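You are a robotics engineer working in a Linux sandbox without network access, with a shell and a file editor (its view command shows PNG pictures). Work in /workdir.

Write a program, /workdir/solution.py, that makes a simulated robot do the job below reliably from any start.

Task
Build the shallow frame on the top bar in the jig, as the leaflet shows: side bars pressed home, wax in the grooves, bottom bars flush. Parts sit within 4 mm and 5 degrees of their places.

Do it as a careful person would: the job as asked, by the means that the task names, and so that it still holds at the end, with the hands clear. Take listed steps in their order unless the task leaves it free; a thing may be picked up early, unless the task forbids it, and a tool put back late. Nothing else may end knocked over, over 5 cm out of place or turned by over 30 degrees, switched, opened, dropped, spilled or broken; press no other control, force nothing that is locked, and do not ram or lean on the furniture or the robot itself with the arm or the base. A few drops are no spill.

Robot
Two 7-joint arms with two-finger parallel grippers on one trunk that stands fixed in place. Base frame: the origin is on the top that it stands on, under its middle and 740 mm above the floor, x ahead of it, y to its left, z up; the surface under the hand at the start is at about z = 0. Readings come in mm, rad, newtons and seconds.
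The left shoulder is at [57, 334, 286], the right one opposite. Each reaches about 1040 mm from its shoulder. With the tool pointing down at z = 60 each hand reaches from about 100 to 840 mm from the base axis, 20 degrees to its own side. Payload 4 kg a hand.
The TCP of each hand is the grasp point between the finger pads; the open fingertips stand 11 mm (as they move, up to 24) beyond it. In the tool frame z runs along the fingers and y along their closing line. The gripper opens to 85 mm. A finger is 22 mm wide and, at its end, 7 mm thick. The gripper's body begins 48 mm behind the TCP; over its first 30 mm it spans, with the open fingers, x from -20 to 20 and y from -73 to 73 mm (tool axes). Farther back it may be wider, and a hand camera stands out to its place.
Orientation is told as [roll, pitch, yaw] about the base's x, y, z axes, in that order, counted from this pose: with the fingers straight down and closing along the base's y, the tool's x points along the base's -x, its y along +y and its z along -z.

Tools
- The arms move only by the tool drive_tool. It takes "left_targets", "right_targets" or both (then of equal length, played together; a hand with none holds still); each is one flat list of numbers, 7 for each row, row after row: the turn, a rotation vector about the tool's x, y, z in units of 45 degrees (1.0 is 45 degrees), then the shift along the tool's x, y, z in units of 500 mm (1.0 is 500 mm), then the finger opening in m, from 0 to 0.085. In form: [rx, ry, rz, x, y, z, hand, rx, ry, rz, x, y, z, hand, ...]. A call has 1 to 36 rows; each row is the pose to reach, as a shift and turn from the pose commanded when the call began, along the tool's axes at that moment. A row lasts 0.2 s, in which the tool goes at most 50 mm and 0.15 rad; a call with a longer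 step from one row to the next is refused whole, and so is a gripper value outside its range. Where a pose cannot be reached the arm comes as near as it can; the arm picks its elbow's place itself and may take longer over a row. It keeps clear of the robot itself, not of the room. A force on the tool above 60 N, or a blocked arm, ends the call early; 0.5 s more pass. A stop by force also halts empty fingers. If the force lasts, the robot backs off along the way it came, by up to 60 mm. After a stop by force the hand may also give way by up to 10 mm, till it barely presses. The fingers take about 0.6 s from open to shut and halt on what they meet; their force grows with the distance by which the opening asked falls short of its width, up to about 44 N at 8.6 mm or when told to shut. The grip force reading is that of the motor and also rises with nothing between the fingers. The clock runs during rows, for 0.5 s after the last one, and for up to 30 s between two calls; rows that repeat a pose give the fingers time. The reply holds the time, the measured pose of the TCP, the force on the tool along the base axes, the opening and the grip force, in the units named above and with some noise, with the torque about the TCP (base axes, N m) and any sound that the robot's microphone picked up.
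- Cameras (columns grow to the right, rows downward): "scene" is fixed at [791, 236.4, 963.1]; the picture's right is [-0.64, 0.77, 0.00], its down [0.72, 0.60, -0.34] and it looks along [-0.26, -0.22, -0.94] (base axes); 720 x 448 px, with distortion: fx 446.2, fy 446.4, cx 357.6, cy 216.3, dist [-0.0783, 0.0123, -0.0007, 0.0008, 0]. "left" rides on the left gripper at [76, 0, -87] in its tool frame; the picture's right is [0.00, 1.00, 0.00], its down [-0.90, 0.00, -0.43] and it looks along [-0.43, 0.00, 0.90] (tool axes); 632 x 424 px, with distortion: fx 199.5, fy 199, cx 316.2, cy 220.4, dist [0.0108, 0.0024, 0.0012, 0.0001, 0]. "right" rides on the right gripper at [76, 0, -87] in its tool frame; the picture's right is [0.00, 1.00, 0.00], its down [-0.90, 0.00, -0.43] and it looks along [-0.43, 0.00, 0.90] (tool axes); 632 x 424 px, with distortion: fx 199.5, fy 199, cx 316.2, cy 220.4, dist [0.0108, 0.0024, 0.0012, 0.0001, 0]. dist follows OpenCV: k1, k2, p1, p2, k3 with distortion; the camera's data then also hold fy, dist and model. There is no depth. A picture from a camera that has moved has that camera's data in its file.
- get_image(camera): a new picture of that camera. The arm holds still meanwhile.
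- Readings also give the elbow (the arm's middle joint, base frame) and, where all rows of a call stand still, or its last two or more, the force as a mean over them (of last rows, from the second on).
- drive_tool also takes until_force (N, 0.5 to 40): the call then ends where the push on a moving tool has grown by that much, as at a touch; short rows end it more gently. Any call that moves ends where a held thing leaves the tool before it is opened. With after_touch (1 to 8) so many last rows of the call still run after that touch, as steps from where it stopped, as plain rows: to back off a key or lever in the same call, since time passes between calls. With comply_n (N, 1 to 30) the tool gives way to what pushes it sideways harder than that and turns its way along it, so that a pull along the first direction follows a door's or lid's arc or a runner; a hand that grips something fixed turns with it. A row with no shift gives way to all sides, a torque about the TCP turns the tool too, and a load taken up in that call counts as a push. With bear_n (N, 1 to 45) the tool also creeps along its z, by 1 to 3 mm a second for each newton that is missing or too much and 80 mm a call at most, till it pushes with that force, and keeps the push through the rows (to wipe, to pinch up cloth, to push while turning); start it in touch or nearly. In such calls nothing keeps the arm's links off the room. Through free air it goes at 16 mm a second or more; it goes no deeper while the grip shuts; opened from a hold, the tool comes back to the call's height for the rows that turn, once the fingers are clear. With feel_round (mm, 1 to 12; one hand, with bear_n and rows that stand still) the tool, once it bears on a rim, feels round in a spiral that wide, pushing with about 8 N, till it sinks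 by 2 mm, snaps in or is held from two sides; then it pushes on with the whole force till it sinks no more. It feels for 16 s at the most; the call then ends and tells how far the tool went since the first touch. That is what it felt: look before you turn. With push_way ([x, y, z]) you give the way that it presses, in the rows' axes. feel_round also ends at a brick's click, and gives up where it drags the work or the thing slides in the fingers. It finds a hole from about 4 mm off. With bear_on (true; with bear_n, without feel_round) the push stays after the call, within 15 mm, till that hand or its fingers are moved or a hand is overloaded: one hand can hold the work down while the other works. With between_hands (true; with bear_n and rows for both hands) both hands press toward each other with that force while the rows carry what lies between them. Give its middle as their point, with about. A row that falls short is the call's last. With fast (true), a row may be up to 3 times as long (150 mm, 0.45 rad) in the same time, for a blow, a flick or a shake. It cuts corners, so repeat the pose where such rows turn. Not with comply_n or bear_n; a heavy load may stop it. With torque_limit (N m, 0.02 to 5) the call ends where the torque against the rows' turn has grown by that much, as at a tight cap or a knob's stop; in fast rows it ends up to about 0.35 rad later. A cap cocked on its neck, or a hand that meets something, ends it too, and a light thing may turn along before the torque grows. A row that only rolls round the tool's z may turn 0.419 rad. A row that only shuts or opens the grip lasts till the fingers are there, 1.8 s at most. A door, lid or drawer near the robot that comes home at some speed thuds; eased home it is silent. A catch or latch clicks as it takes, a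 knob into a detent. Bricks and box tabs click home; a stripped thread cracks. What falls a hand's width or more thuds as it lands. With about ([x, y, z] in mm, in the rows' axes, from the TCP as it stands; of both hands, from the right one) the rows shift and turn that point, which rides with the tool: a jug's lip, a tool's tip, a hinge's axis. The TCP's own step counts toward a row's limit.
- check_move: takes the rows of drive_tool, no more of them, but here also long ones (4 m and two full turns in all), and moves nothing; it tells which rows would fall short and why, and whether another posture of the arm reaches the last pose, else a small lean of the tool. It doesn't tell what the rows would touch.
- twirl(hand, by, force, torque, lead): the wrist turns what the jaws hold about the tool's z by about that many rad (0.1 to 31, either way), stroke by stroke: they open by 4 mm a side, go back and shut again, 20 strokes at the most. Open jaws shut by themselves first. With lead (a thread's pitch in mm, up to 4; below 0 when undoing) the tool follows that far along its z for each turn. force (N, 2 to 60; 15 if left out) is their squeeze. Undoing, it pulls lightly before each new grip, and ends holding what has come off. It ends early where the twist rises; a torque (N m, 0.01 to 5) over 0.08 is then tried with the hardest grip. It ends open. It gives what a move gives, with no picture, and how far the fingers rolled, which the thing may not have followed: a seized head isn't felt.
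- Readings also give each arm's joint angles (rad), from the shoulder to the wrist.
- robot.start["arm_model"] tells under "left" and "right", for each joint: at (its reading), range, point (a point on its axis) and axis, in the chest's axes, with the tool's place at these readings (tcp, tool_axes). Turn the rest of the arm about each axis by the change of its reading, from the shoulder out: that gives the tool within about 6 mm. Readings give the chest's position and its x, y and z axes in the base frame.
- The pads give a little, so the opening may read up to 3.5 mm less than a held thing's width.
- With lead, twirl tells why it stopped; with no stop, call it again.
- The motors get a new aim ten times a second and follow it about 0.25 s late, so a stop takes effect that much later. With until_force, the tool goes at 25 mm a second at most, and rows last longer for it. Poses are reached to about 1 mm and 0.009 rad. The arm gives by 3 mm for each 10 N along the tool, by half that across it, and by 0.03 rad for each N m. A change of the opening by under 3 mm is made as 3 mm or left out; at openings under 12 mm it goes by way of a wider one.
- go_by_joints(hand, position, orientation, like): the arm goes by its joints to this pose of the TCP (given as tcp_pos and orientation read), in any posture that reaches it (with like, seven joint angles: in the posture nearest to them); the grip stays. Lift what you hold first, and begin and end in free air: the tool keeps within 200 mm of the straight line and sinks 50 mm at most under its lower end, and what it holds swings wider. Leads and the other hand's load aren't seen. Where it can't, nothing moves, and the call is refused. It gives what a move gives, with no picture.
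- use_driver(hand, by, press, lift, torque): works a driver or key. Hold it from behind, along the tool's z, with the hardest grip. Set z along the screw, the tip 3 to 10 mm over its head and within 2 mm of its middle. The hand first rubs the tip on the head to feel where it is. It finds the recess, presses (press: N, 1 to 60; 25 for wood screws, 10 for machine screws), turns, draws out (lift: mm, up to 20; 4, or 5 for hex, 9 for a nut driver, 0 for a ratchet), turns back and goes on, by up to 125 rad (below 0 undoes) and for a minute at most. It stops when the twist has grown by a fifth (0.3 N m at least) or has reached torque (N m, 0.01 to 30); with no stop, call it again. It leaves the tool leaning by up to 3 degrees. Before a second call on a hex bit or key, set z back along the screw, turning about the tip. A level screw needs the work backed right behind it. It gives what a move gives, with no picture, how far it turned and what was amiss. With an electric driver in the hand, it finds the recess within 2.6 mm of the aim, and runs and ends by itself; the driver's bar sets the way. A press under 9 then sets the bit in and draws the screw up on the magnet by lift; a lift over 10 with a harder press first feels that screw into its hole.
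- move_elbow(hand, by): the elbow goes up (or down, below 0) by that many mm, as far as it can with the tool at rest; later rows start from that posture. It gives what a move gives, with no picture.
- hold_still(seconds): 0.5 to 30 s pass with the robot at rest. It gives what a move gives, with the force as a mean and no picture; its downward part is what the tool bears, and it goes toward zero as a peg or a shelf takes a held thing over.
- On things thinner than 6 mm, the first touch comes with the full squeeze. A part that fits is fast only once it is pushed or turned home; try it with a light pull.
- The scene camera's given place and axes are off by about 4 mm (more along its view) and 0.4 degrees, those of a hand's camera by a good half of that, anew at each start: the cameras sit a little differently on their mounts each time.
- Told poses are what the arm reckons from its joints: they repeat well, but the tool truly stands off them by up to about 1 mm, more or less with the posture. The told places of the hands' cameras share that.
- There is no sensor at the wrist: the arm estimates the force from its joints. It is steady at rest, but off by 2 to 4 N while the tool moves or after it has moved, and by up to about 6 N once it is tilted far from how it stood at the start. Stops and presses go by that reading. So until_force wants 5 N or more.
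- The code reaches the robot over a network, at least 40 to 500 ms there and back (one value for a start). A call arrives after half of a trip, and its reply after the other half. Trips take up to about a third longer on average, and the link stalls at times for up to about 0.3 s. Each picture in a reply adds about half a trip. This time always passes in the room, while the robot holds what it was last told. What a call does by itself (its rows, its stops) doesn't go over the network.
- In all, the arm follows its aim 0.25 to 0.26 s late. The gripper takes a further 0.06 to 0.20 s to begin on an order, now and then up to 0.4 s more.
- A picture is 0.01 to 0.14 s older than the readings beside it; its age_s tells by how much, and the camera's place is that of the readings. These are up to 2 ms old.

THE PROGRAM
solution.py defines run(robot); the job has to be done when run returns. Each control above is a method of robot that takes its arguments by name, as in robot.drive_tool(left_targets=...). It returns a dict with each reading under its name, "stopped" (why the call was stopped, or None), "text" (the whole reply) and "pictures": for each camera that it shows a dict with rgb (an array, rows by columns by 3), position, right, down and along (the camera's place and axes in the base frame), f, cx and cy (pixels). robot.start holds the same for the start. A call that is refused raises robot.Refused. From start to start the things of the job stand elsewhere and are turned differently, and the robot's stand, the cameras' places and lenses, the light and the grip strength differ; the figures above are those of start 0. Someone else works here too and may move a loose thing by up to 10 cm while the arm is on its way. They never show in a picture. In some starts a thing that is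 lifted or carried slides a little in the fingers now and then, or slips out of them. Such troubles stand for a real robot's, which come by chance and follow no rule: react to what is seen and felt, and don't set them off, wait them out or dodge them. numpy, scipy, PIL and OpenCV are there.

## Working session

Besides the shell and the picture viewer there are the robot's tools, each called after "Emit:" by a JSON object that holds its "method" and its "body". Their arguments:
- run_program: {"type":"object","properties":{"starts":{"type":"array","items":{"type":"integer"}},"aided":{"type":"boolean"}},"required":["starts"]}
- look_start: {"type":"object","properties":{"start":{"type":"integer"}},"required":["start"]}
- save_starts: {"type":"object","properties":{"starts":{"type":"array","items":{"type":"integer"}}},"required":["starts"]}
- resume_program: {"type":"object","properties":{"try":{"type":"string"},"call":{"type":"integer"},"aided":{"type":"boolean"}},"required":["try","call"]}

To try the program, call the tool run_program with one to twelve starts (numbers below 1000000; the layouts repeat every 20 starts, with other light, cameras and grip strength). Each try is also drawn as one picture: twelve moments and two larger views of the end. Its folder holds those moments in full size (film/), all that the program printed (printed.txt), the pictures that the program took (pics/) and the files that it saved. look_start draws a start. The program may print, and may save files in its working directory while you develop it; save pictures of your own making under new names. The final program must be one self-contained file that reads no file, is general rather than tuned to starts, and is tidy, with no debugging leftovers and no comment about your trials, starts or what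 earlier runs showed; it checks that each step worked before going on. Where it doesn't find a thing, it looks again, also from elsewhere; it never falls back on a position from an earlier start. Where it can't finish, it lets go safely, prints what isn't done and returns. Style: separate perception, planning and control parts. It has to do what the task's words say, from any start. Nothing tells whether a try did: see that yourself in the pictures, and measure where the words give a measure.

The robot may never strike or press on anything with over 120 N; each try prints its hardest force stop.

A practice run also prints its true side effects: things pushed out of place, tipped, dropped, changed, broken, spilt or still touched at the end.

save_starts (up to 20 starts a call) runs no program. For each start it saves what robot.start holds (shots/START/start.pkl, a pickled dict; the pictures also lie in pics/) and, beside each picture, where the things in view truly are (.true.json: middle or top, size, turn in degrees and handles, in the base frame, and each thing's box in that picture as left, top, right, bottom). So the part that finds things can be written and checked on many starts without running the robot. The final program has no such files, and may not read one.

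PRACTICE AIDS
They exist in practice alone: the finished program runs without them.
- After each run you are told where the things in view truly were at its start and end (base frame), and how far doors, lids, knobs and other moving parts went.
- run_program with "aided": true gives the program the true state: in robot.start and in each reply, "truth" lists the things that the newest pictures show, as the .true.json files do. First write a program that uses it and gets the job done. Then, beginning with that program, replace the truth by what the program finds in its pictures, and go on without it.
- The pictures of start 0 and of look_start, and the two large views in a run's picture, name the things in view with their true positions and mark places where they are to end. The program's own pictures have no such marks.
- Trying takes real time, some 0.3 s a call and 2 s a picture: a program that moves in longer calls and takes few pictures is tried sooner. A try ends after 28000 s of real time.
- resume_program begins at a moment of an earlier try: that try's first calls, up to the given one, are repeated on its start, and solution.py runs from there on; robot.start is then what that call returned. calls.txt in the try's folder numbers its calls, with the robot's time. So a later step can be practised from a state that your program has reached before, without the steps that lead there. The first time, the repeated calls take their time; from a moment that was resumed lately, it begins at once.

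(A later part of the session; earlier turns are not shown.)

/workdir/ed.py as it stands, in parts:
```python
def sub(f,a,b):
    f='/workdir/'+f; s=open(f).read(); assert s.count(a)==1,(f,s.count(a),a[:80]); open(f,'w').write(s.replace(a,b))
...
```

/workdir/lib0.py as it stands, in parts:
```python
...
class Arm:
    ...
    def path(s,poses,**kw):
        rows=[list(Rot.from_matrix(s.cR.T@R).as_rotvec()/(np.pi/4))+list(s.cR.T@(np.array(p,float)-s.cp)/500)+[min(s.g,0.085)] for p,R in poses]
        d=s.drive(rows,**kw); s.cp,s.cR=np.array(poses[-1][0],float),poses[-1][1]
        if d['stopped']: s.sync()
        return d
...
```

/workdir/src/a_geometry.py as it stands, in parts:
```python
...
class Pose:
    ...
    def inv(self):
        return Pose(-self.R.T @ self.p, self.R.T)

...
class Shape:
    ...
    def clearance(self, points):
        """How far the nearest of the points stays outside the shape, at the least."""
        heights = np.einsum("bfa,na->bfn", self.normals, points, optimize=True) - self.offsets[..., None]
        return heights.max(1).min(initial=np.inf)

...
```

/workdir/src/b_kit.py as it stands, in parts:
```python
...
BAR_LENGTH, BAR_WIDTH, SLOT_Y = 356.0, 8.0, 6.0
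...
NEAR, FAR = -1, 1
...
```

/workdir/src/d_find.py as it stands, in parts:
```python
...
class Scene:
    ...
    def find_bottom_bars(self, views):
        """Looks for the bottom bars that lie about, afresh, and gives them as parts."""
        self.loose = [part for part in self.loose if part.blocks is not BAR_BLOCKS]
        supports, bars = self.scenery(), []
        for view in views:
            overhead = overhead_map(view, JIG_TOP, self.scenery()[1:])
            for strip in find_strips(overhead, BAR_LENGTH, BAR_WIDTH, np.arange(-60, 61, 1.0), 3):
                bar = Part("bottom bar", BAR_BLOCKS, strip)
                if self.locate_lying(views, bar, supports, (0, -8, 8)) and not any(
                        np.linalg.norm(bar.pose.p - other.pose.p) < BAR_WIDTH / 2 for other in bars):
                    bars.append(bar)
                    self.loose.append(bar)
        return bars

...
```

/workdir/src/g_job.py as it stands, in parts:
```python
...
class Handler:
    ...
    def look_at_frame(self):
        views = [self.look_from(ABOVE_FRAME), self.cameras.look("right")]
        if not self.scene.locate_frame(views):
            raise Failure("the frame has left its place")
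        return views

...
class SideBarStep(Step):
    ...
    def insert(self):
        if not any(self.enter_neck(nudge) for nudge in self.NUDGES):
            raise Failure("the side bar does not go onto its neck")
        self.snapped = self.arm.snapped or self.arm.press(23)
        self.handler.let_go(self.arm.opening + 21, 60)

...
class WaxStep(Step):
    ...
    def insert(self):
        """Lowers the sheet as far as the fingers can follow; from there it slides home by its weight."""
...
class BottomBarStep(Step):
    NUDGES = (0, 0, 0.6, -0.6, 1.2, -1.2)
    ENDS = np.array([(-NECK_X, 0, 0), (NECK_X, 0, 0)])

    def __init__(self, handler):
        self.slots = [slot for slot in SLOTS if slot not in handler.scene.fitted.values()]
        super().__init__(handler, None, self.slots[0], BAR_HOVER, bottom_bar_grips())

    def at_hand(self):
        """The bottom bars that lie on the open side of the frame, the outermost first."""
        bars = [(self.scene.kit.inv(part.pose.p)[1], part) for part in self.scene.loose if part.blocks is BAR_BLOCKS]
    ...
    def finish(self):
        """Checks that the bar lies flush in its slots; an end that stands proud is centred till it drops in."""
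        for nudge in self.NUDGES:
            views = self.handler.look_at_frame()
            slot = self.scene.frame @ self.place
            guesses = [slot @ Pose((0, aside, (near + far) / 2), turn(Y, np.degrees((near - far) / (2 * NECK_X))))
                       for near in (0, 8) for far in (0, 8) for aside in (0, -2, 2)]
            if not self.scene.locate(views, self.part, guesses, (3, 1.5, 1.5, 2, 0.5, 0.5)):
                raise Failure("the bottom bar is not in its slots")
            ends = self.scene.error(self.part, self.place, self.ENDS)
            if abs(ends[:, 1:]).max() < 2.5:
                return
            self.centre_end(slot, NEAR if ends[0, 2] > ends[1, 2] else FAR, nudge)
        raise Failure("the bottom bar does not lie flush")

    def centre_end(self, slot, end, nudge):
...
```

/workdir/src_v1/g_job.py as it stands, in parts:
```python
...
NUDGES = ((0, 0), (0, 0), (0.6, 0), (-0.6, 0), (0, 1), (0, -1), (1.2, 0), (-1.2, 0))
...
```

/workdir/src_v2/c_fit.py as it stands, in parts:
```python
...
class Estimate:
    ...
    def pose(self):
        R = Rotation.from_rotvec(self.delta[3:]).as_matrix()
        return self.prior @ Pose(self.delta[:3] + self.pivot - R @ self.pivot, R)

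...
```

```bash
cd /workdir; sed -n '/^160#/,/^205#/p' runs/031_start3/log.txt | cut -c1-230 | head -70; grep -n "^1[5-6][0-9]#" runs/031_start3/log.txt | cut -c1-220 | head -30
```

```text
160#98 >> heard: snap
160#98     drive_tool [417.5, 31.5, 133.7] [  0.3 -45.1 179.9] f [-0.7, 1.3, 22.7] m [0.1, -0.27, -0.07] w 28.1  [406.0, 32.0, 84.0] y1.0 t0 z[15.0, 154.0]
161#99     drive_tool [417.4, 31.6, 133.8] [   0.3  -45.1 -180. ] f [-1.3, -0.9, 2.2] m [-0.01, -0.43, -0.1] w 28.1  [406.0, 32.0, 84.0] y1.0 t0 z[15.0, 154.0]
161#99 press -> True 
162#100     drive_tool [417.4, 31.6, 133.8] [  0.3 -45.1 180. ] f [-1.5, -0.8, 1.3] m [-0.02, -0.5, -0.03] w 49.1  
164#101     drive_tool [460.7, 32.3, 175.9] [   0.2  -44.9 -179.8] f [0.0, -0.6, -2.1] m [-0.01, -0.06, 0.06] w 49.1  
164#103 locate -> True side bar sup 0.83 centre [404.7  31.2  84.2] rel [-173.3   -1.    14.2] [-0.14, 0.36, 0.03] | [406.0, 32.0, 84.0] y1.0 t0 z[15.0, 154.0]
164#103 seated -> True side bar sup 0.83 centre [404.7  31.2  84.2] rel [-173.3   -1.    14.2] [-0.14, 0.36, 0.03] | [406.0, 32.0, 84.0] y1.0 t0 z[15.0, 154.0]
166#104 >> left hand out of reach, approached as far as the arm can: row 1 (row 1: joint 5, 6 at its end (1 is at the shoulder); short by 22.0 mm and 0.0 rad)
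166#104     drive_tool [460.3, 31.7, 196.3] [   0.1  -44.7 -179.8] f [1.0, 0.5, -0.1] m [-0.16, -0.07, 0.03] w 49.1  
172#105     drive_tool [578.7, -34.9, 179.6] [ 0.  -0.1  0.2] f [1.8, -1.1, -2.0] m [0.04, 0.16, 0.0] w 20.3  
172#107 locate -> True wax sheet sup 0.96 centre [578.  -36.5  70. ] rel [  0.5 -66.6   8.1] [1.6, 0.12, -0.02] | [580.0, -37.0, 70.0] y180.0 t1 z[8.0, 132.0]
174#108     drive_tool [577.8, -37.1, 157.6] [ 0.  -0.1  0.2] f [2.3, -0.5, -1.2] m [-0.02, 0.19, 0.05] w 20.3  
176#109     drive_tool [578.0, -37.3, 110.3] [ 0.  -0.1  0.2] f [0.6, -0.1, 0.8] m [0.01, 0.12, -0.04] w 20.3  
178#110     drive_tool [578.1, -36.4, 109.9] [ 0.4 -0.1  0.1] f [0.9, 3.1, 1.0] m [0.08, 0.02, -0.12] w 2.0  
178#110 take -> True wax sheet w 2.0
179#111     drive_tool [578.0, -38.0, 145.4] [-0.4  0.1  0.1] f [-0.5, 0.0, -1.4] m [0.1, -0.11, 0.04] w 2.0  [580.0, -38.0, 106.0] y-180.0 t0 z[43.0, 168.0]
179#111 take_standing ->  
181#112     drive_tool [578.0, -36.9, 278.1] [-0.3  0.   0.1] f [-1.0, 1.0, -0.5] m [-0.09, -0.23, 0.1] w 2.0  [580.0, -37.0, 238.0] y-180.0 t0 z[176.0, 301.0]
182#113     drive_tool [558.9, -5.2, 277.9] [-0.3  0.   0.1] f [-0.1, 0.2, -0.6] m [0.16, -0.04, -0.06] w 2.0  [561.0, -5.0, 238.0] y-180.0 t0 z[176.0, 300.0]
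182#115 locate_frame -> True [-0.6  0.6  0.1] [-0.0, 0.01, 0.11] sup [0.79]
182#115 locate -> True wax sheet sup 0.87 centre [559.7  -5.4 238.5] rel [-18.6 -38.2 176.4] [-0.56, 0.21, -0.23] | [561.0, -6.0, 238.0] y-180.0 t0 z[175.0, 300.0]
182#115 locate_held -> True wax sheet sup 0.87 centre [559.7  -5.4 238.5] rel [-18.6 -38.2 176.4] [-0.56, 0.21, -0.23] | [561.0, -6.0, 238.0] y-180.0 t0 z[175.0, 300.0]
182#115 measure_held ->  
184#116     drive_tool [557.4, -5.3, 277.5] [ 0.  -0.4  0.6] f [0.2, -1.6, 0.9] m [0.38, 0.08, 0.07] w 2.0  [560.0, -5.0, 238.0] y-179.0 t0 z[175.0, 300.0]
184#117     drive_tool [576.7, 32.0, 272.3] [-0.1 -0.1  0.3] f [-1.5, -0.4, -0.7] m [0.02, -0.34, 0.05] w 2.0  [579.0, 32.0, 232.0] y-180.0 t0 z[170.0, 294.0]
187#118     drive_tool [577.3, 33.3, 243.7] [ 0.  -0.8  0.5] f [-1.1, -1.9, 2.1] m [0.28, -0.29, 0.02] w 2.0  [580.0, 33.0, 204.0] y-179.0 t1 z[138.0, 270.0]
187#120 locate_frame -> True [0.1 0.7 0.1] [-0.01, 0.02, 0.05] sup [0.86]
187#120 locate -> True wax sheet sup 0.85 centre [578.8  33.6 204.4] rel [  1.3   1.1 142.4] [-0.15, -1.23, 0.47] | [580.0, 33.0, 204.0] y-179.0 t1 z[138.0, 270.0]
187#120 locate_held -> True wax sheet sup 0.85 centre [578.8  33.6 204.4] rel [  1.3   1.1 142.4] [-0.15, -1.23, 0.47] | [580.0, 33.0, 204.0] y-179.0 t1 z[138.0, 270.0]
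189#121     drive_tool [577.0, 33.4, 282.1] [ 0.  -0.1  0.4] f [0.5, -1.1, -2.2] m [0.1, 0.06, -0.06] w 2.0  [579.0, 33.0, 242.0] y-180.0 t1 z[178.0, 306.0]
189#121 enter_grooves -> False ((0, 0),)
190#122     drive_tool [557.8, -5.9, 276.8] [ 0.  -0.1  0.4] f [0.2, 2.3, -1.0] m [-0.38, -0.09, 0.01] w 2.0  [560.0, -6.0, 237.0] y-180.0 t1 z[173.0, 301.0]
190#124 locate_frame -> True [0.3 0.7 0. ] [-0.09, 0.0, 0.02] sup [0.79]
190#124 locate -> True wax sheet sup 0.87 centre [559.1  -5.8 237.8] rel [-19.  -38.5 175.7] [-0.08, -0.71, 0.23] | [560.0, -6.0, 237.0] y-180.0 t1 z[173.0, 301.0]
190#124 locate_held -> True wax sheet sup 0.87 centre [559.1  -5.8 237.8] rel [-19.  -38.5 175.7] [-0.08, -0.71, 0.23] | [560.0, -6.0, 237.0] y-180.0 t1 z[173.0, 301.0]
190#124 measure_held ->  
193#125     drive_tool [557.1, -6.0, 277.1] [0.2 0.6 0.4] f [-0.6, 1.2, -0.6] m [-0.14, -0.16, 0.01] w 2.0  [559.0, -6.0, 237.0] y-180.0 t0 z[175.0, 299.0]
194#126     drive_tool [577.2, 32.9, 271.0] [-0.3  0.5  0.3] f [-0.5, -0.1, -1.9] m [-0.09, -0.12, 0.01] w 2.0  [579.0, 33.0, 231.0] y-180.0 t0 z[168.0, 293.0]
196#127     drive_tool [577.9, 33.0, 247.1] [-0.2  0.6  0.3] f [0.5, -1.4, 0.8] m [0.24, 0.12, 0.07] w 2.0 TOUCH [579.0, 33.0, 207.0] y-180.0 t0 z[145.0, 270.0]
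198#130     drive_tool [577.4, 33.3, 288.2] [-0.2  0.5  0.3] f [1.5, -0.8, -0.5] m [0.06, 0.2, -0.04] w 2.0  [579.0, 33.0, 248.0] y-180.0 t0 z[186.0, 310.0]
198#130 enter_grooves -> False ((0, 0),)
199#131     drive_tool [558.3, -5.4, 277.8] [-0.2  0.5  0.4] f [0.7, 0.3, 0.7] m [-0.03, 0.15, -0.08] w 2.0  [560.0, -5.0, 238.0] y-180.0 t0 z[176.0, 300.0]
199#133 locate_frame -> True [-0.7  0.7  0.1] [-0.03, 0.01, 0.05] sup [0.8]
199#133 locate -> True wax sheet sup 0.88 centre [558.3  -5.9 238.8] rel [-20.1 -38.7 176.7] [-0.34, 0.4, 0.53] | [559.0, -6.0, 238.0] y-180.0 t0 z[176.0, 300.0]
199#133 locate_held -> True wax sheet sup 0.88 centre [558.3  -5.9 238.8] rel [-20.1 -38.7 176.7] [-0.34, 0.4, 0.53] | [559.0, -6.0, 238.0] y-180.0 t0 z[176.0, 300.0]
199#133 measure_held ->  
201#134     drive_tool [558.4, -5.4, 278.1] [ 0.1  0.1 -0.2] f [1.1, -0.9, -0.9] m [0.18, 0.17, 0.01] w 2.0  [560.0, -5.0, 238.0] y180.0 t0 z[175.0, 301.0]
202#135     drive_tool [577.2, 33.0, 270.9] [ 0.   0.1 -0.2] f [-0.7, -0.9, -0.3] m [0.06, -0.14, 0.1] w 2.0  [579.0, 33.0, 231.0] y180.0 t0 z[168.0, 294.0]
204#136     drive_tool [578.4, 33.8, 242.2] [ 0.1  0.1 -0.1] f [-1.0, -0.9, 0.4] m [0.04, -0.13, 0.01] w 2.0  [580.0, 34.0, 202.0] y180.0 t0 z[140.0, 265.0]
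204#138 locate_frame -> True [-0.9  0.6  0.1] [-0.73, 0.03, 0.04] sup [0.82]
204#138 locate -> True wax sheet sup 0.82 centre [579.   33.9 203.3] rel [  1.2  -0.2 141.2] [0.61, -0.1, -0.06] | [580.0, 34.0, 203.0] y180.0 t0 z[140.0, 266.0]
204#138 locate_held -> True wax sheet sup 0.82 centre [579.   33.9 203.3] rel [  1.2  -0.2 141.2] [0.61, -0.1, -0.06] | [580.0, 34.0, 203.0] y180.0 t0 z[140.0, 266.0]
204#138 enter_grooves -> True ((0.6, 0),)
207#139     drive_tool [577.1, 35.0, 216.5] [-0.7  0.2 -0.1] f [1.6, -0.3, -1.4] m [-0.05, 0.22, 0.14] w 2.0  [579.0, 35.0, 177.0] y180.0 t1 z[114.0, 239.0]
209#140     drive_tool [576.8, 34.7, 187.1] [-0.7  0.3 -0.1] f [1.2, 1.5, -0.9] m [-0.3, 0.05, 0.06] w 2.0  [579.0, 34.0, 147.0] y180.0 t1 z[85.0, 210.0]
211#141     drive_tool [576.8, 34.7, 187.2] [-0.7  0.2 -0.1] f [1.2, 1.6, -0.5] m [-0.28, 0.07, 0.03] w 12.1  
212#142     drive_tool [577.4, 35.7, 257.9] [-0.7  0.2 -0.1] f [0.4, -0.1, -0.6] m [0.05, -0.02, 0.0] w 12.1  
213#143     drive_tool [537.6, 32.8, 310.4] [-0.3 -0.1 -0.1] f [-0.1, 0.7, -1.5] m [-0.22, 0.04, 0.06] w 12.1  
213#145 locate_frame -> True [-0.7  0.3  0.1] [-0.09, 0.04, -0.1] sup [0.64]
213#145 locate -> True wax sheet sup 0.88 centre [578.7  32.2  88.7] rel [ 0.7  0.  26.6] [-0.01, 0.04, 0.02] | [580.0, 32.0, 88.0] y180.0 t0 z[26.0, 150.0]
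213#145 home -> True wax sheet sup 0.88 centre [578.7  32.2  88.7] rel [ 0.7  0.  26.6] [-0.01, 0.04, 0.02] | [580.0, 32.0, 88.0] y180.0 t0 z[26.0, 150.0]
217#146     drive_tool [548.4, 201.9, 329.5] [-0.3  0.  -0.1] f [-1.3, 0.1, 0.6] m [-0.07, -0.26, 0.08] w 18.0  
219#148     drive_tool [548.7, 83.8, 331.0] [-0.3  0.  -0.1] f [2.2, -1.0, 1.2] m [0.13, 0.19, -0.03] w 18.0  
219#149 locate -> True bottom bar sup 0.98 centre [578.6  77.7  17.4] rel [ 0.5 45.7 17.3] [0.09, 0.26, 0.73] | [580.0, 78.0, 18.0] y-179.0 t0 z[14.0, 22.0]
219#149 locate -> True bottom bar sup 0.98 centre [578.4  77.8  17.8] rel [ 0.4 45.8 17.8] [0.09, 0.0, 0.76] | [580.0, 78.0, 18.0] y-179.0 t0 z[14.0, 22.0]
219#149 locate -> True bottom bar sup 1.00 centre [554.  164.1  12.6] rel [-24.2 132.1  12.7] [-0.25, -2.67, -14.87] | [555.0, 165.0, 12.0] y165.0 t3 z[0.0, 24.0]
219#149 locate -> True bottom bar sup 1.00 centre [554.1 164.2  12. ] rel [-24.2 132.1  12. ] [-0.23, -2.51, -14.85] | [555.0, 165.0, 12.0] y165.0 t3 z[0.0, 24.0]
219#149 locate -> True bottom bar sup 0.89 centre [558.   39.6  29.3] rel [-19.9   7.6  29.1] [0.09, 0.33, -0.27] | [580.0, 78.0, 18.0] y-179.0 t0 z[14.0, 22.0]
219#149 locate -> False bottom bar sup 0.22 centre [558.   39.6  29.3] rel [-19.9   7.6  29.1] [0.09, 0.33, -0.27] | [580.0, 78.0, 18.0] y-179.0 t0 z[14.0, 22.0]
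125:150#88     drive_tool [416.5, 55.6, 170.8] [  0.3 -44.9 179.5] f [-1.3, -2.0, 0.4] m [0.19, -0.45, -0.1] w 28.1  [405.0, 56.0, 122.0] y0.0 t0 z[52.0, 192.0]
126:150#90 locate_frame -> True [-1.1  0.4  0. ] [0.13, -0.02, -0.03] sup [0.84]
127:150#90 locate -> True side bar sup 0.91 centre [404.   56.5 121.8] rel [-173.6   24.5   51.8] [-0.0, 0.04, -0.58] | [405.0, 56.0, 122.0] y0.0 t0 z[52.0, 191.0]
128:150#90 locate_held -> True side bar sup 0.91 centre [404.   56.5 121.8] rel [-173.6   24.5   51.8] [-0.0, 0.04, -0.58] | [405.0, 56.0, 122.0] y0.0 t0 z[52.0, 191.0]
129:150#90 measure_held ->  
130:151#91     drive_tool [415.0, 31.4, 162.6] [   0.2  -44.9 -179.8] f [1.4, 0.0, -0.3] m [-0.16, 0.09, -0.03] w 28.1  [404.0, 31.0, 114.0] y1.0 t0 z[44.0, 183.0]
131:153#92     drive_tool [415.9, 31.4, 145.7] [   0.2  -44.9 -179.9] f [-1.0, -1.8, -0.2] m [0.05, -0.26, -0.04] w 28.1  [405.0, 31.0, 96.0] y1.0 t0 z[27.0, 166.0]
132:154#93     drive_tool [417.1, 30.9, 146.1] [   0.3  -44.9 -179.9] f [-0.5, -1.2, -0.5] m [0.05, -0.15, -0.03] w 28.1  [406.0, 31.0, 97.0] y1.0 t0 z[27.0, 167.0]
133:156#94     drive_tool [417.3, 31.1, 134.7] [   0.2  -44.9 -179.9] f [-1.1, -0.1, 1.5] m [-0.05, -0.35, 0.0] w 28.1 TOUCH [406.0, 31.0, 86.0] y1.0 t0 z[16.0, 155.0]
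134:156#94 enter_neck -> True (0,)
135:157#95     drive_tool [417.5, 31.0, 134.5] [   0.2  -45.  -179.9] f [-1.2, 0.0, 7.1] m [0.03, -0.3, -0.04] w 28.1  [406.0, 31.0, 85.0] y1.0 t0 z[16.0, 155.0]
136:158#96     drive_tool [417.8, 31.0, 134.4] [   0.2  -45.2 -180. ] f [-1.5, 0.4, 13.1] m [0.07, -0.25, -0.06] w 28.1  [407.0, 31.0, 85.0] y1.0 t0 z[16.0, 155.0]
137:159#97     drive_tool [417.4, 31.1, 134.4] [  0.3 -45.  180. ] f [-0.6, 0.7, 18.4] m [0.07, -0.27, -0.08] w 28.1  [406.0, 31.0, 85.0] y1.0 t0 z[16.0, 155.0]
138:160#98 >> heard: snap
139:160#98     drive_tool [417.5, 31.5, 133.7] [  0.3 -45.1 179.9] f [-0.7, 1.3, 22.7] m [0.1, -0.27, -0.07] w 28.1  [406.0, 32.0, 84.0] y1.0 t0 z[15.0, 154.0]
140:161#99     drive_tool [417.4, 31.6, 133.8] [   0.3  -45.1 -180. ] f [-1.3, -0.9, 2.2] m [-0.01, -0.43, -0.1] w 28.1  [406.0, 32.0, 84.0] y1.0 t0 z[15.0, 154.0]
141:161#99 press -> True 
142:162#100     drive_tool [417.4, 31.6, 133.8] [  0.3 -45.1 180. ] f [-1.5, -0.8, 1.3] m [-0.02, -0.5, -0.03] w 49.1  
143:164#101     drive_tool [460.7, 32.3, 175.9] [   0.2  -44.9 -179.8] f [0.0, -0.6, -2.1] m [-0.01, -0.06, 0.06] w 49.1  
144:164#103 locate -> True side bar sup 0.83 centre [404.7  31.2  84.2] rel [-173.3   -1.    14.2] [-0.14, 0.36, 0.03] | [406.0, 32.0, 84.0] y1.0 t0 z[15.0, 154.0]
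145:164#103 seated -> True side bar sup 0.83 centre [404.7  31.2  84.2] rel [-173.3   -1.    14.2] [-0.14, 0.36, 0.03] | [406.0, 32.0, 84.0] y1.0 t0 z[15.0, 154.0]
146:166#104 >> left hand out of reach, approached as far as the arm can: row 1 (row 1: joint 5, 6 at its end (1 is at the shoulder); short by 22.0 mm and 0.0 rad)
147:166#104     drive_tool [460.3, 31.7, 196.3] [   0.1  -44.7 -179.8] f [1.0, 0.5, -0.1] m [-0.16, -0.07, 0.03] w 49.1  
```

```bash
cd /workdir; grep -E "^1(0[5-9]|1[0-9])#" runs/031_start18/log.txt | cut -c1-220 | head -30; echo; grep -E "^1(3[0-9]|[4-8][0-9])#" runs/031_start2/log.txt | cut -c1-230 | grep -v "drive_tool" | head -50
```

```text
106#82     drive_tool [530.9, 33.8, 186.6] [0.1 0.  0. ] f [1.2, 0.4, -0.4] m [-0.14, 0.0, -0.08] w 2.0  [531.0, 32.0, 147.0] y180.0 t0 z[85.0, 210.0]
107#83     drive_tool [530.5, 33.6, 186.9] [ 0.5 -0.3  0. ] f [1.4, 0.6, -1.2] m [-0.18, 0.04, -0.05] w 11.9  
108#84     drive_tool [530.1, 32.6, 257.2] [ 0.4 -0.3 -0.1] f [-0.9, 0.2, 0.0] m [0.01, -0.19, 0.1] w 11.9  
109#85     drive_tool [489.9, 33.7, 310.1] [0.1 0.  0. ] f [0.4, 1.5, -0.2] m [-0.12, 0.0, -0.19] w 11.9  
109#87 locate_frame -> True [ 1.   0.1 -0. ] [-0.26, 0.03, 0.0] sup [0.83]
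109#87 locate -> True wax sheet sup 0.92 centre [530.7  33.9  88.1] rel [ 0.   0.1 26.2] [-0.02, -0.05, 0.04] | [530.0, 32.0, 88.0] y180.0 t0 z[26.0, 150.0]
109#87 home -> True wax sheet sup 0.92 centre [530.7  33.9  88.1] rel [ 0.   0.1 26.2] [-0.02, -0.05, 0.04] | [530.0, 32.0, 88.0] y180.0 t0 z[26.0, 150.0]
112#88     drive_tool [499.6, 203.1, 329.9] [ 0.   0.1 -0.1] f [-0.3, -0.1, 0.0] m [0.29, -0.11, -0.13] w 18.0  
114#90     drive_tool [500.5, 82.6, 329.2] [0.4 0.2 0. ] f [-0.2, -1.1, 0.1] m [0.06, 0.12, 0.11] w 18.0  
114#91 locate -> True bottom bar sup 0.94 centre [528.8  77.   13.5] rel [-2.  43.5 13.7] [0.26, 0.21, 0.08] | [530.0, 77.0, 18.0] y180.0 t0 z[14.0, 22.0]
114#91 locate -> True bottom bar sup 0.88 centre [529.6  77.8  17.4] rel [-1.2 44.2 17.6] [0.26, -0.07, 0.16] | [530.0, 77.0, 18.0] y180.0 t0 z[14.0, 22.0]
114#91 locate -> True bottom bar sup 0.99 centre [530.6 166.4  -1.1] rel [ -0.2 133.   -0.5] [0.27, 0.14, -5.07] | [532.0, 165.0, 4.0] y175.0 t0 z[0.0, 8.0]
114#91 locate -> True bottom bar sup 0.91 centre [531.4 165.7   3.3] rel [  0.6 132.3   3.9] [0.26, -0.07, -5.07] | [532.0, 165.0, 4.0] y175.0 t0 z[0.0, 8.0]
114#91 locate -> False bottom bar sup 0.00 centre [488.  54.   0.] rel [-42.7  20.6   0.1] [0.26, -0.03, 0.03] | [530.0, 77.0, 18.0] y180.0 t0 z[14.0, 22.0]
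114#91 locate -> True bottom bar sup 0.77 centre [558.   39.8  25.3] rel [27.2  6.3 25.4] [0.26, 0.09, -0.08] | [530.0, 77.0, 18.0] y180.0 t0 z[14.0, 22.0]
114#91 locate -> False bottom bar sup 0.12 centre [558.   39.8  25.3] rel [27.2  6.3 25.4] [0.26, 0.09, -0.08] | [530.0, 77.0, 18.0] y180.0 t0 z[14.0, 22.0]
114#91 find_bottom_bars ->  ['[-0.2 44.5 17.4] [0.0, -0.04, 0.16]', '[  1.5 132.5   3.3] [-0.0, -0.04, -5.06]']
117#92     drive_tool [531.7, 165.6, 93.8] [ 0.1  0.2 -5. ] f [-0.5, 0.7, 0.5] m [-0.24, -0.02, -0.19] w 18.0  
117#93 locate -> True bottom bar sup 0.86 centre [544.9 166.2  -4.8] rel [ 14.1 132.8  -4.1] [0.25, -0.28, -4.99] | [532.0, 165.0, 4.0] y175.0 t0 z[0.0, 8.0]
117#93 locate -> False bottom bar sup 0.59 centre [544.9 166.2  -4.8] rel [ 14.1 132.8  -4.1] [0.25, -0.28, -4.99] | [532.0, 165.0, 4.0] y175.0 t0 z[0.0, 8.0]
117#93 FAIL the bottom bar could not be taken
119#94     drive_tool [531.7, 165.6, 300.0] [ 0.1  0.  -5. ] f [0.3, -0.5, -0.4] m [-0.09, 0.15, -0.11] w 18.0  

132#103 pick ->  
134#106 locate_frame -> True [ 0.1 -0.2  0.1] [-0.09, 0.02, -0.09] sup [0.75]
134#106 locate -> True bottom bar sup 0.99 centre [559.6  94.4 180.3] rel [-20.4  61.7 180.3] [0.18, -0.13, 0.47] | [559.0, 93.0, 181.0] y-180.0 t4 z[176.0, 186.0]
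134#106 locate_held -> True bottom bar sup 0.99 centre [559.6  94.4 180.3] rel [-20.4  61.7 180.3] [0.18, -0.13, 0.47] | [559.0, 93.0, 181.0] y-180.0 t4 z[176.0, 186.0]
134#106 measure_held ->  
141#113 locate_frame -> True [ 0.2 -0.6  0.1] [-0.33, -0.01, -0.13] sup [0.7]
141#113 locate -> True bottom bar sup 0.84 centre [579.4  27.2 153.8] rel [ -0.5  -5.6 153.7] [3.66, 1.27, -0.1] | [580.0, 26.0, 154.0] y180.0 t4 z[146.0, 162.0]
149#118 centre_end ->  (-1, 0)
150#121 locate_frame -> True [ 0.2 -0.5  0.1] [-0.19, -0.0, -0.11] sup [0.74]
150#121 locate -> True bottom bar sup 0.86 centre [579.3  26.9 154. ] rel [ -0.5  -5.6 153.9] [3.68, 1.26, -0.22] | [580.0, 26.0, 154.0] y180.0 t4 z[146.0, 162.0]
158#126 centre_end ->  (-1, 0)
159#129 locate_frame -> True [ 0.2 -0.3  0. ] [-0.16, 0.01, -0.05] sup [0.64]
159#129 locate -> True bottom bar sup 0.85 centre [579.2  27.4 154.3] rel [ -0.6  -5.2 154.3] [3.49, 1.29, -0.41] | [580.0, 27.0, 154.0] y180.0 t1 z[146.0, 162.0]
167#134 centre_end ->  (-1, 0.6)
168#137 locate_frame -> True [ 0.1 -0.5  0.1] [-0.3, 0.02, -0.1] sup [0.76]
168#137 locate -> True bottom bar sup 0.86 centre [579.6  27.5 154.1] rel [ -0.2  -5.3 154. ] [2.59, 1.36, -0.3] | [580.0, 27.0, 154.0] y180.0 t1 z[146.0, 162.0]
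176#142 centre_end ->  (-1, -0.6)
177#145 locate_frame -> True [ 0.2 -0.4  0.1] [-0.18, -0.01, -0.13] sup [0.7]
177#145 locate -> True bottom bar sup 0.92 centre [579.5  26.3 150.1] rel [ -0.3  -6.2 150. ] [1.98, 0.06, 0.04] | [580.0, 26.0, 150.0] y180.0 t0 z[146.0, 154.0]
177#145 finish ->  bottom bar sup 0.92 centre [579.5  26.3 150.1] rel [ -0.3  -6.2 150. ] [1.98, 0.06, 0.04] | [580.0, 26.0, 150.0] y180.0 t0 z[146.0, 154.0]
180#149 locate -> True bottom bar sup 0.98 centre [581.6  68.7  17.8] rel [ 1.7 36.6 17.8] [0.18, -0.04, -0.42] | [582.0, 68.0, 18.0] y179.0 t0 z[14.0, 22.0]
180#149 locate -> True bottom bar sup 0.98 centre [581.7  68.7  17.9] rel [ 1.8 36.6 18. ] [0.18, 0.01, -0.43] | [582.0, 68.0, 18.0] y179.0 t0 z[14.0, 22.0]
180#149 find_bottom_bars ->  ['[ 2.  36.3 17.9] [0.0, 0.0, -0.56]']
```

```bash
cd /workdir; grep -E "^1(4[0-9]|[5-8][0-9])#" runs/031_start34/log.txt | cut -c1-230 | head -70
```

```text
140#97     drive_tool [460.1, 92.0, 201.6] [ 0.  -0.1  0.2] f [0.3, -0.1, 0.0] m [0.08, 0.18, 0.02] w 8.1  [460.0, 92.0, 180.0] y-180.0 t0 z[176.0, 184.0]
140#99 locate_frame -> True [ 0.3  0.  -0.1] [-0.28, 0.02, 0.04] sup [0.76]
140#99 locate -> True bottom bar sup 0.98 centre [459.9  92.7 180. ] rel [-19.9  59.4 180.4] [0.53, 0.03, 0.14] | [460.0, 92.0, 180.0] y-180.0 t0 z[176.0, 184.0]
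140#99 locate_held -> True bottom bar sup 0.98 centre [459.9  92.7 180. ] rel [-19.9  59.4 180.4] [0.53, 0.03, 0.14] | [460.0, 92.0, 180.0] y-180.0 t0 z[176.0, 184.0]
140#99 measure_held ->  
142#100     drive_tool [480.4, 27.1, 193.1] [-0.6  0.   0.2] f [0.2, -0.3, -1.6] m [-0.06, 0.14, -0.09] w 8.1  [480.0, 27.0, 172.0] y-180.0 t0 z[167.0, 176.0]
143#101     drive_tool [480.6, 27.0, 193.5] [-0.3  0.1  0.1] f [-0.4, -1.5, -0.3] m [0.21, -0.03, 0.1] w 8.1  [481.0, 27.0, 172.0] y-180.0 t0 z[168.0, 177.0]
145#102     drive_tool [480.9, 26.6, 176.1] [-0.3 -0.6  0.2] f [1.3, -0.4, 2.9] m [0.04, -0.23, 0.07] w 8.1  [481.0, 27.0, 155.0] y-180.0 t1 z[147.0, 162.0]
146#103     drive_tool [481.0, 26.7, 175.2] [-0.5 -0.1  0.1] f [-0.2, -0.7, 0.3] m [0.13, 0.07, 0.04] w 14.1  
147#104     drive_tool [480.6, 26.9, 205.3] [-0.6 -0.1  0.1] f [1.0, -0.2, 0.0] m [0.0, 0.14, -0.02] w 14.1  
149#105     drive_tool [439.9, 32.8, 310.4] [ 0.  -0.1  0.1] f [0.5, -1.7, 0.0] m [0.23, 0.25, 0.0] w 14.1  
149#107 locate_frame -> True [ 0.4 -0.1 -0.1] [-0.21, 0.01, 0.01] sup [0.76]
149#107 locate -> True bottom bar sup 0.91 centre [480.9  27.2 153.8] rel [  0.9  -5.7 153.8] [2.07, -1.16, 0.23] | [481.0, 26.0, 154.0] y-180.0 t3 z[146.0, 162.0]
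152#108     drive_tool [622.3, 27.0, 197.0] [ -0.4 -19.9   0.4] f [-0.5, -1.4, -0.2] m [0.21, 0.02, 0.11] w 24.1  
153#109     drive_tool [622.8, 27.5, 181.5] [ -0.4 -19.9   0.4] f [0.5, -1.3, 1.4] m [0.25, 0.27, 0.03] w 24.1  
155#110     drive_tool [622.8, 27.4, 181.6] [  0.  -20.1   0.2] f [0.3, -0.8, 0.1] m [0.16, 0.24, 0.09] w 8.1  
156#111     drive_tool [622.7, 27.4, 181.5] [  0.  -20.1   0.2] f [0.2, -1.0, 0.2] m [0.17, 0.23, 0.12] w 14.1  
157#112     drive_tool [622.5, 27.7, 241.4] [  0.  -20.    0.1] f [-0.7, -1.4, -0.8] m [0.26, -0.01, 0.08] w 14.1  
157#112 centre_end ->  (1, 0)
159#113     drive_tool [440.1, 33.2, 310.4] [-0.1 -0.1 -0.1] f [0.7, -0.8, -0.1] m [0.23, 0.12, -0.05] w 14.1  
159#115 locate_frame -> True [ 0.3 -0.  -0. ] [-0.16, 0.04, 0.06] sup [0.82]
159#115 locate -> True bottom bar sup 0.90 centre [481.3  27.2 154.3] rel [  1.3  -5.6 154.3] [0.61, -1.18, 0.31] | [481.0, 27.0, 154.0] y-180.0 t1 z[146.0, 162.0]
162#116     drive_tool [622.2, 27.3, 196.9] [  0.  -19.9   0.1] f [-0.7, 0.1, 0.0] m [0.12, 0.05, 0.05] w 24.1  
164#117     drive_tool [622.7, 27.7, 181.0] [ -0.1 -19.9   0.2] f [-0.4, 0.5, -0.1] m [-0.05, 0.04, 0.07] w 24.1  
165#118     drive_tool [622.6, 27.8, 180.8] [ -0.1 -19.9   0.1] f [-0.6, 0.4, -0.2] m [-0.01, 0.01, 0.08] w 8.1  
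166#119     drive_tool [622.7, 27.6, 181.9] [ -0.1 -19.9   0.2] f [0.1, 0.1, -0.5] m [0.04, 0.12, 0.09] w 14.1  
167#120     drive_tool [622.5, 27.5, 241.9] [ -0.1 -19.9   0.1] f [-0.5, -1.1, 0.1] m [0.23, 0.02, 0.04] w 14.1  
167#120 centre_end ->  (1, 0)
169#121     drive_tool [440.2, 33.2, 310.3] [-0.2 -0.4  0. ] f [0.1, -1.1, 0.3] m [0.11, 0.03, -0.01] w 13.7  
169#123 locate_frame -> True [ 0.3  0.1 -0.1] [-0.09, -0.04, -0.06] sup [0.77]
169#123 locate -> True bottom bar sup 0.90 centre [481.2  27.4 154.3] rel [  1.4  -5.4 154.4] [0.65, -1.22, 0.34] | [481.0, 27.0, 154.0] y-180.0 t1 z[146.0, 162.0]
172#124     drive_tool [622.1, 27.5, 196.2] [  0.  -20.    0.2] f [0.0, -0.9, 0.1] m [0.19, 0.05, 0.0] w 24.1  
174#125     drive_tool [622.4, 26.9, 181.1] [  0.  -19.9   0.2] f [-0.4, -0.4, -0.2] m [0.27, 0.05, 0.06] w 23.7  
175#126     drive_tool [622.4, 27.0, 181.1] [  0.  -19.9   0.3] f [-0.4, -0.3, 0.1] m [0.26, 0.05, 0.07] w 8.1  
177#127     drive_tool [622.6, 27.6, 181.3] [  0.  -19.9  -0.1] f [-0.1, 0.4, 0.2] m [0.07, 0.17, 0.1] w 14.1  
178#128     drive_tool [622.6, 27.8, 241.7] [ -0.1 -19.9  -0.1] f [0.0, -0.7, 0.6] m [0.12, 0.1, -0.02] w 14.1  
178#128 centre_end ->  (1, 0.6)
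179#129     drive_tool [440.5, 32.8, 310.6] [-0.1 -0.5 -0.1] f [-0.1, -1.5, 0.4] m [0.29, 0.0, -0.05] w 13.7  
179#131 locate_frame -> True [ 0.4 -0.1  0. ] [-0.19, -0.01, -0.0] sup [0.76]
179#131 locate -> True bottom bar sup 0.99 centre [481.1  26.3 150.2] rel [  1.1  -6.5 150.1] [1.17, 0.1, 0.02] | [481.0, 26.0, 150.0] y-180.0 t0 z[146.0, 154.0]
179#131 finish ->  bottom bar sup 0.99 centre [481.1  26.3 150.2] rel [  1.1  -6.5 150.1] [1.17, 0.1, 0.02] | [481.0, 26.0, 150.0] y-180.0 t0 z[146.0, 154.0]
183#132     drive_tool [449.6, 201.8, 330.1] [-0.1 -0.2 -0.1] f [0.1, -1.2, -0.5] m [0.16, 0.07, 0.02] w 17.8  
185#134     drive_tool [449.5, 82.9, 330.4] [ 0.  -0.1  0. ] f [0.5, -0.3, -0.9] m [0.05, 0.07, 0.08] w 17.8  
185#135 locate -> True bottom bar sup 0.98 centre [479.7  74.7  17.3] rel [-0.3 42.4 17.4] [0.19, -0.1, -0.39] | [480.0, 74.0, 18.0] y180.0 t0 z[14.0, 22.0]
185#135 locate -> True bottom bar sup 0.97 centre [479.8  74.8  17.8] rel [-0.2 42.5 17.9] [0.19, 0.01, -0.41] | [480.0, 74.0, 18.0] y180.0 t0 z[14.0, 22.0]
185#135 locate -> True bottom bar sup 1.00 centre [488.   74.3  18. ] rel [ 8.  41.9 18.1] [0.19, -0.0, -0.5] | [480.0, 74.0, 18.0] y180.0 t0 z[14.0, 22.0]
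185#135 locate -> True bottom bar sup 0.94 centre [488.   74.6  17.9] rel [ 8.  42.2 18. ] [0.19, 0.01, -0.5] | [480.0, 74.0, 18.0] y180.0 t0 z[14.0, 22.0]
185#135 find_bottom_bars ->  ['[ 0.3 42.4 17.8] [-0.0, -0.0, -0.41]', '[ 8.5 42.2 17.9] [0.0, 0.0, -0.5]']
189#136     drive_tool [529.8, 88.2, 55.6] [-20.1  -0.1  -0.2] f [0.7, -1.0, 0.5] m [0.19, 0.11, -0.05] w 17.8  
```

```bash
cd /workdir; cat > /tmp/e2.py <<'EOF'
import sys; sys.path.insert(0,'/workdir')
from ed import *
sub('src/d_find.py','''                        np.linalg.norm(bar.pose.p - other.pose.p) < BAR_WIDTH / 2 for other in bars):''',
'''                        other.shape.clearance(other.pose.inv([bar.pose.p])) < 0 for other in bars):''')
sub('src/g_job.py','''    NUDGES = (0, 0, 0.6, -0.6, 1.2, -1.2)
    ENDS''','''    ENDS''')
sub('src/g_job.py','''        for nudge in self.NUDGES:
            views = self.handler.look_at_frame()
            slot''','''        nudge = 0
        for _ in range(6):
            views = self.handler.look_at_frame()
            slot''')
sub('src/g_job.py','''            self.centre_end(slot, NEAR if ends[0, 2] > ends[1, 2] else FAR, nudge)
''','''            proud = ends[:, 2].argmax()
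            nudge = np.clip(nudge - 0.4 * ends[proud, 1], -1.5, 1.5)
            self.centre_end(slot, (NEAR, FAR)[proud], nudge)
''')
EOF
python /tmp/e2.py; (cat x_drop.py; echo "KINDS=['s1','s2','s1','s2','w b1','w b2']") > x_tmp.py; ./mk.sh 0 x_tmp.py
```

```text
built
```

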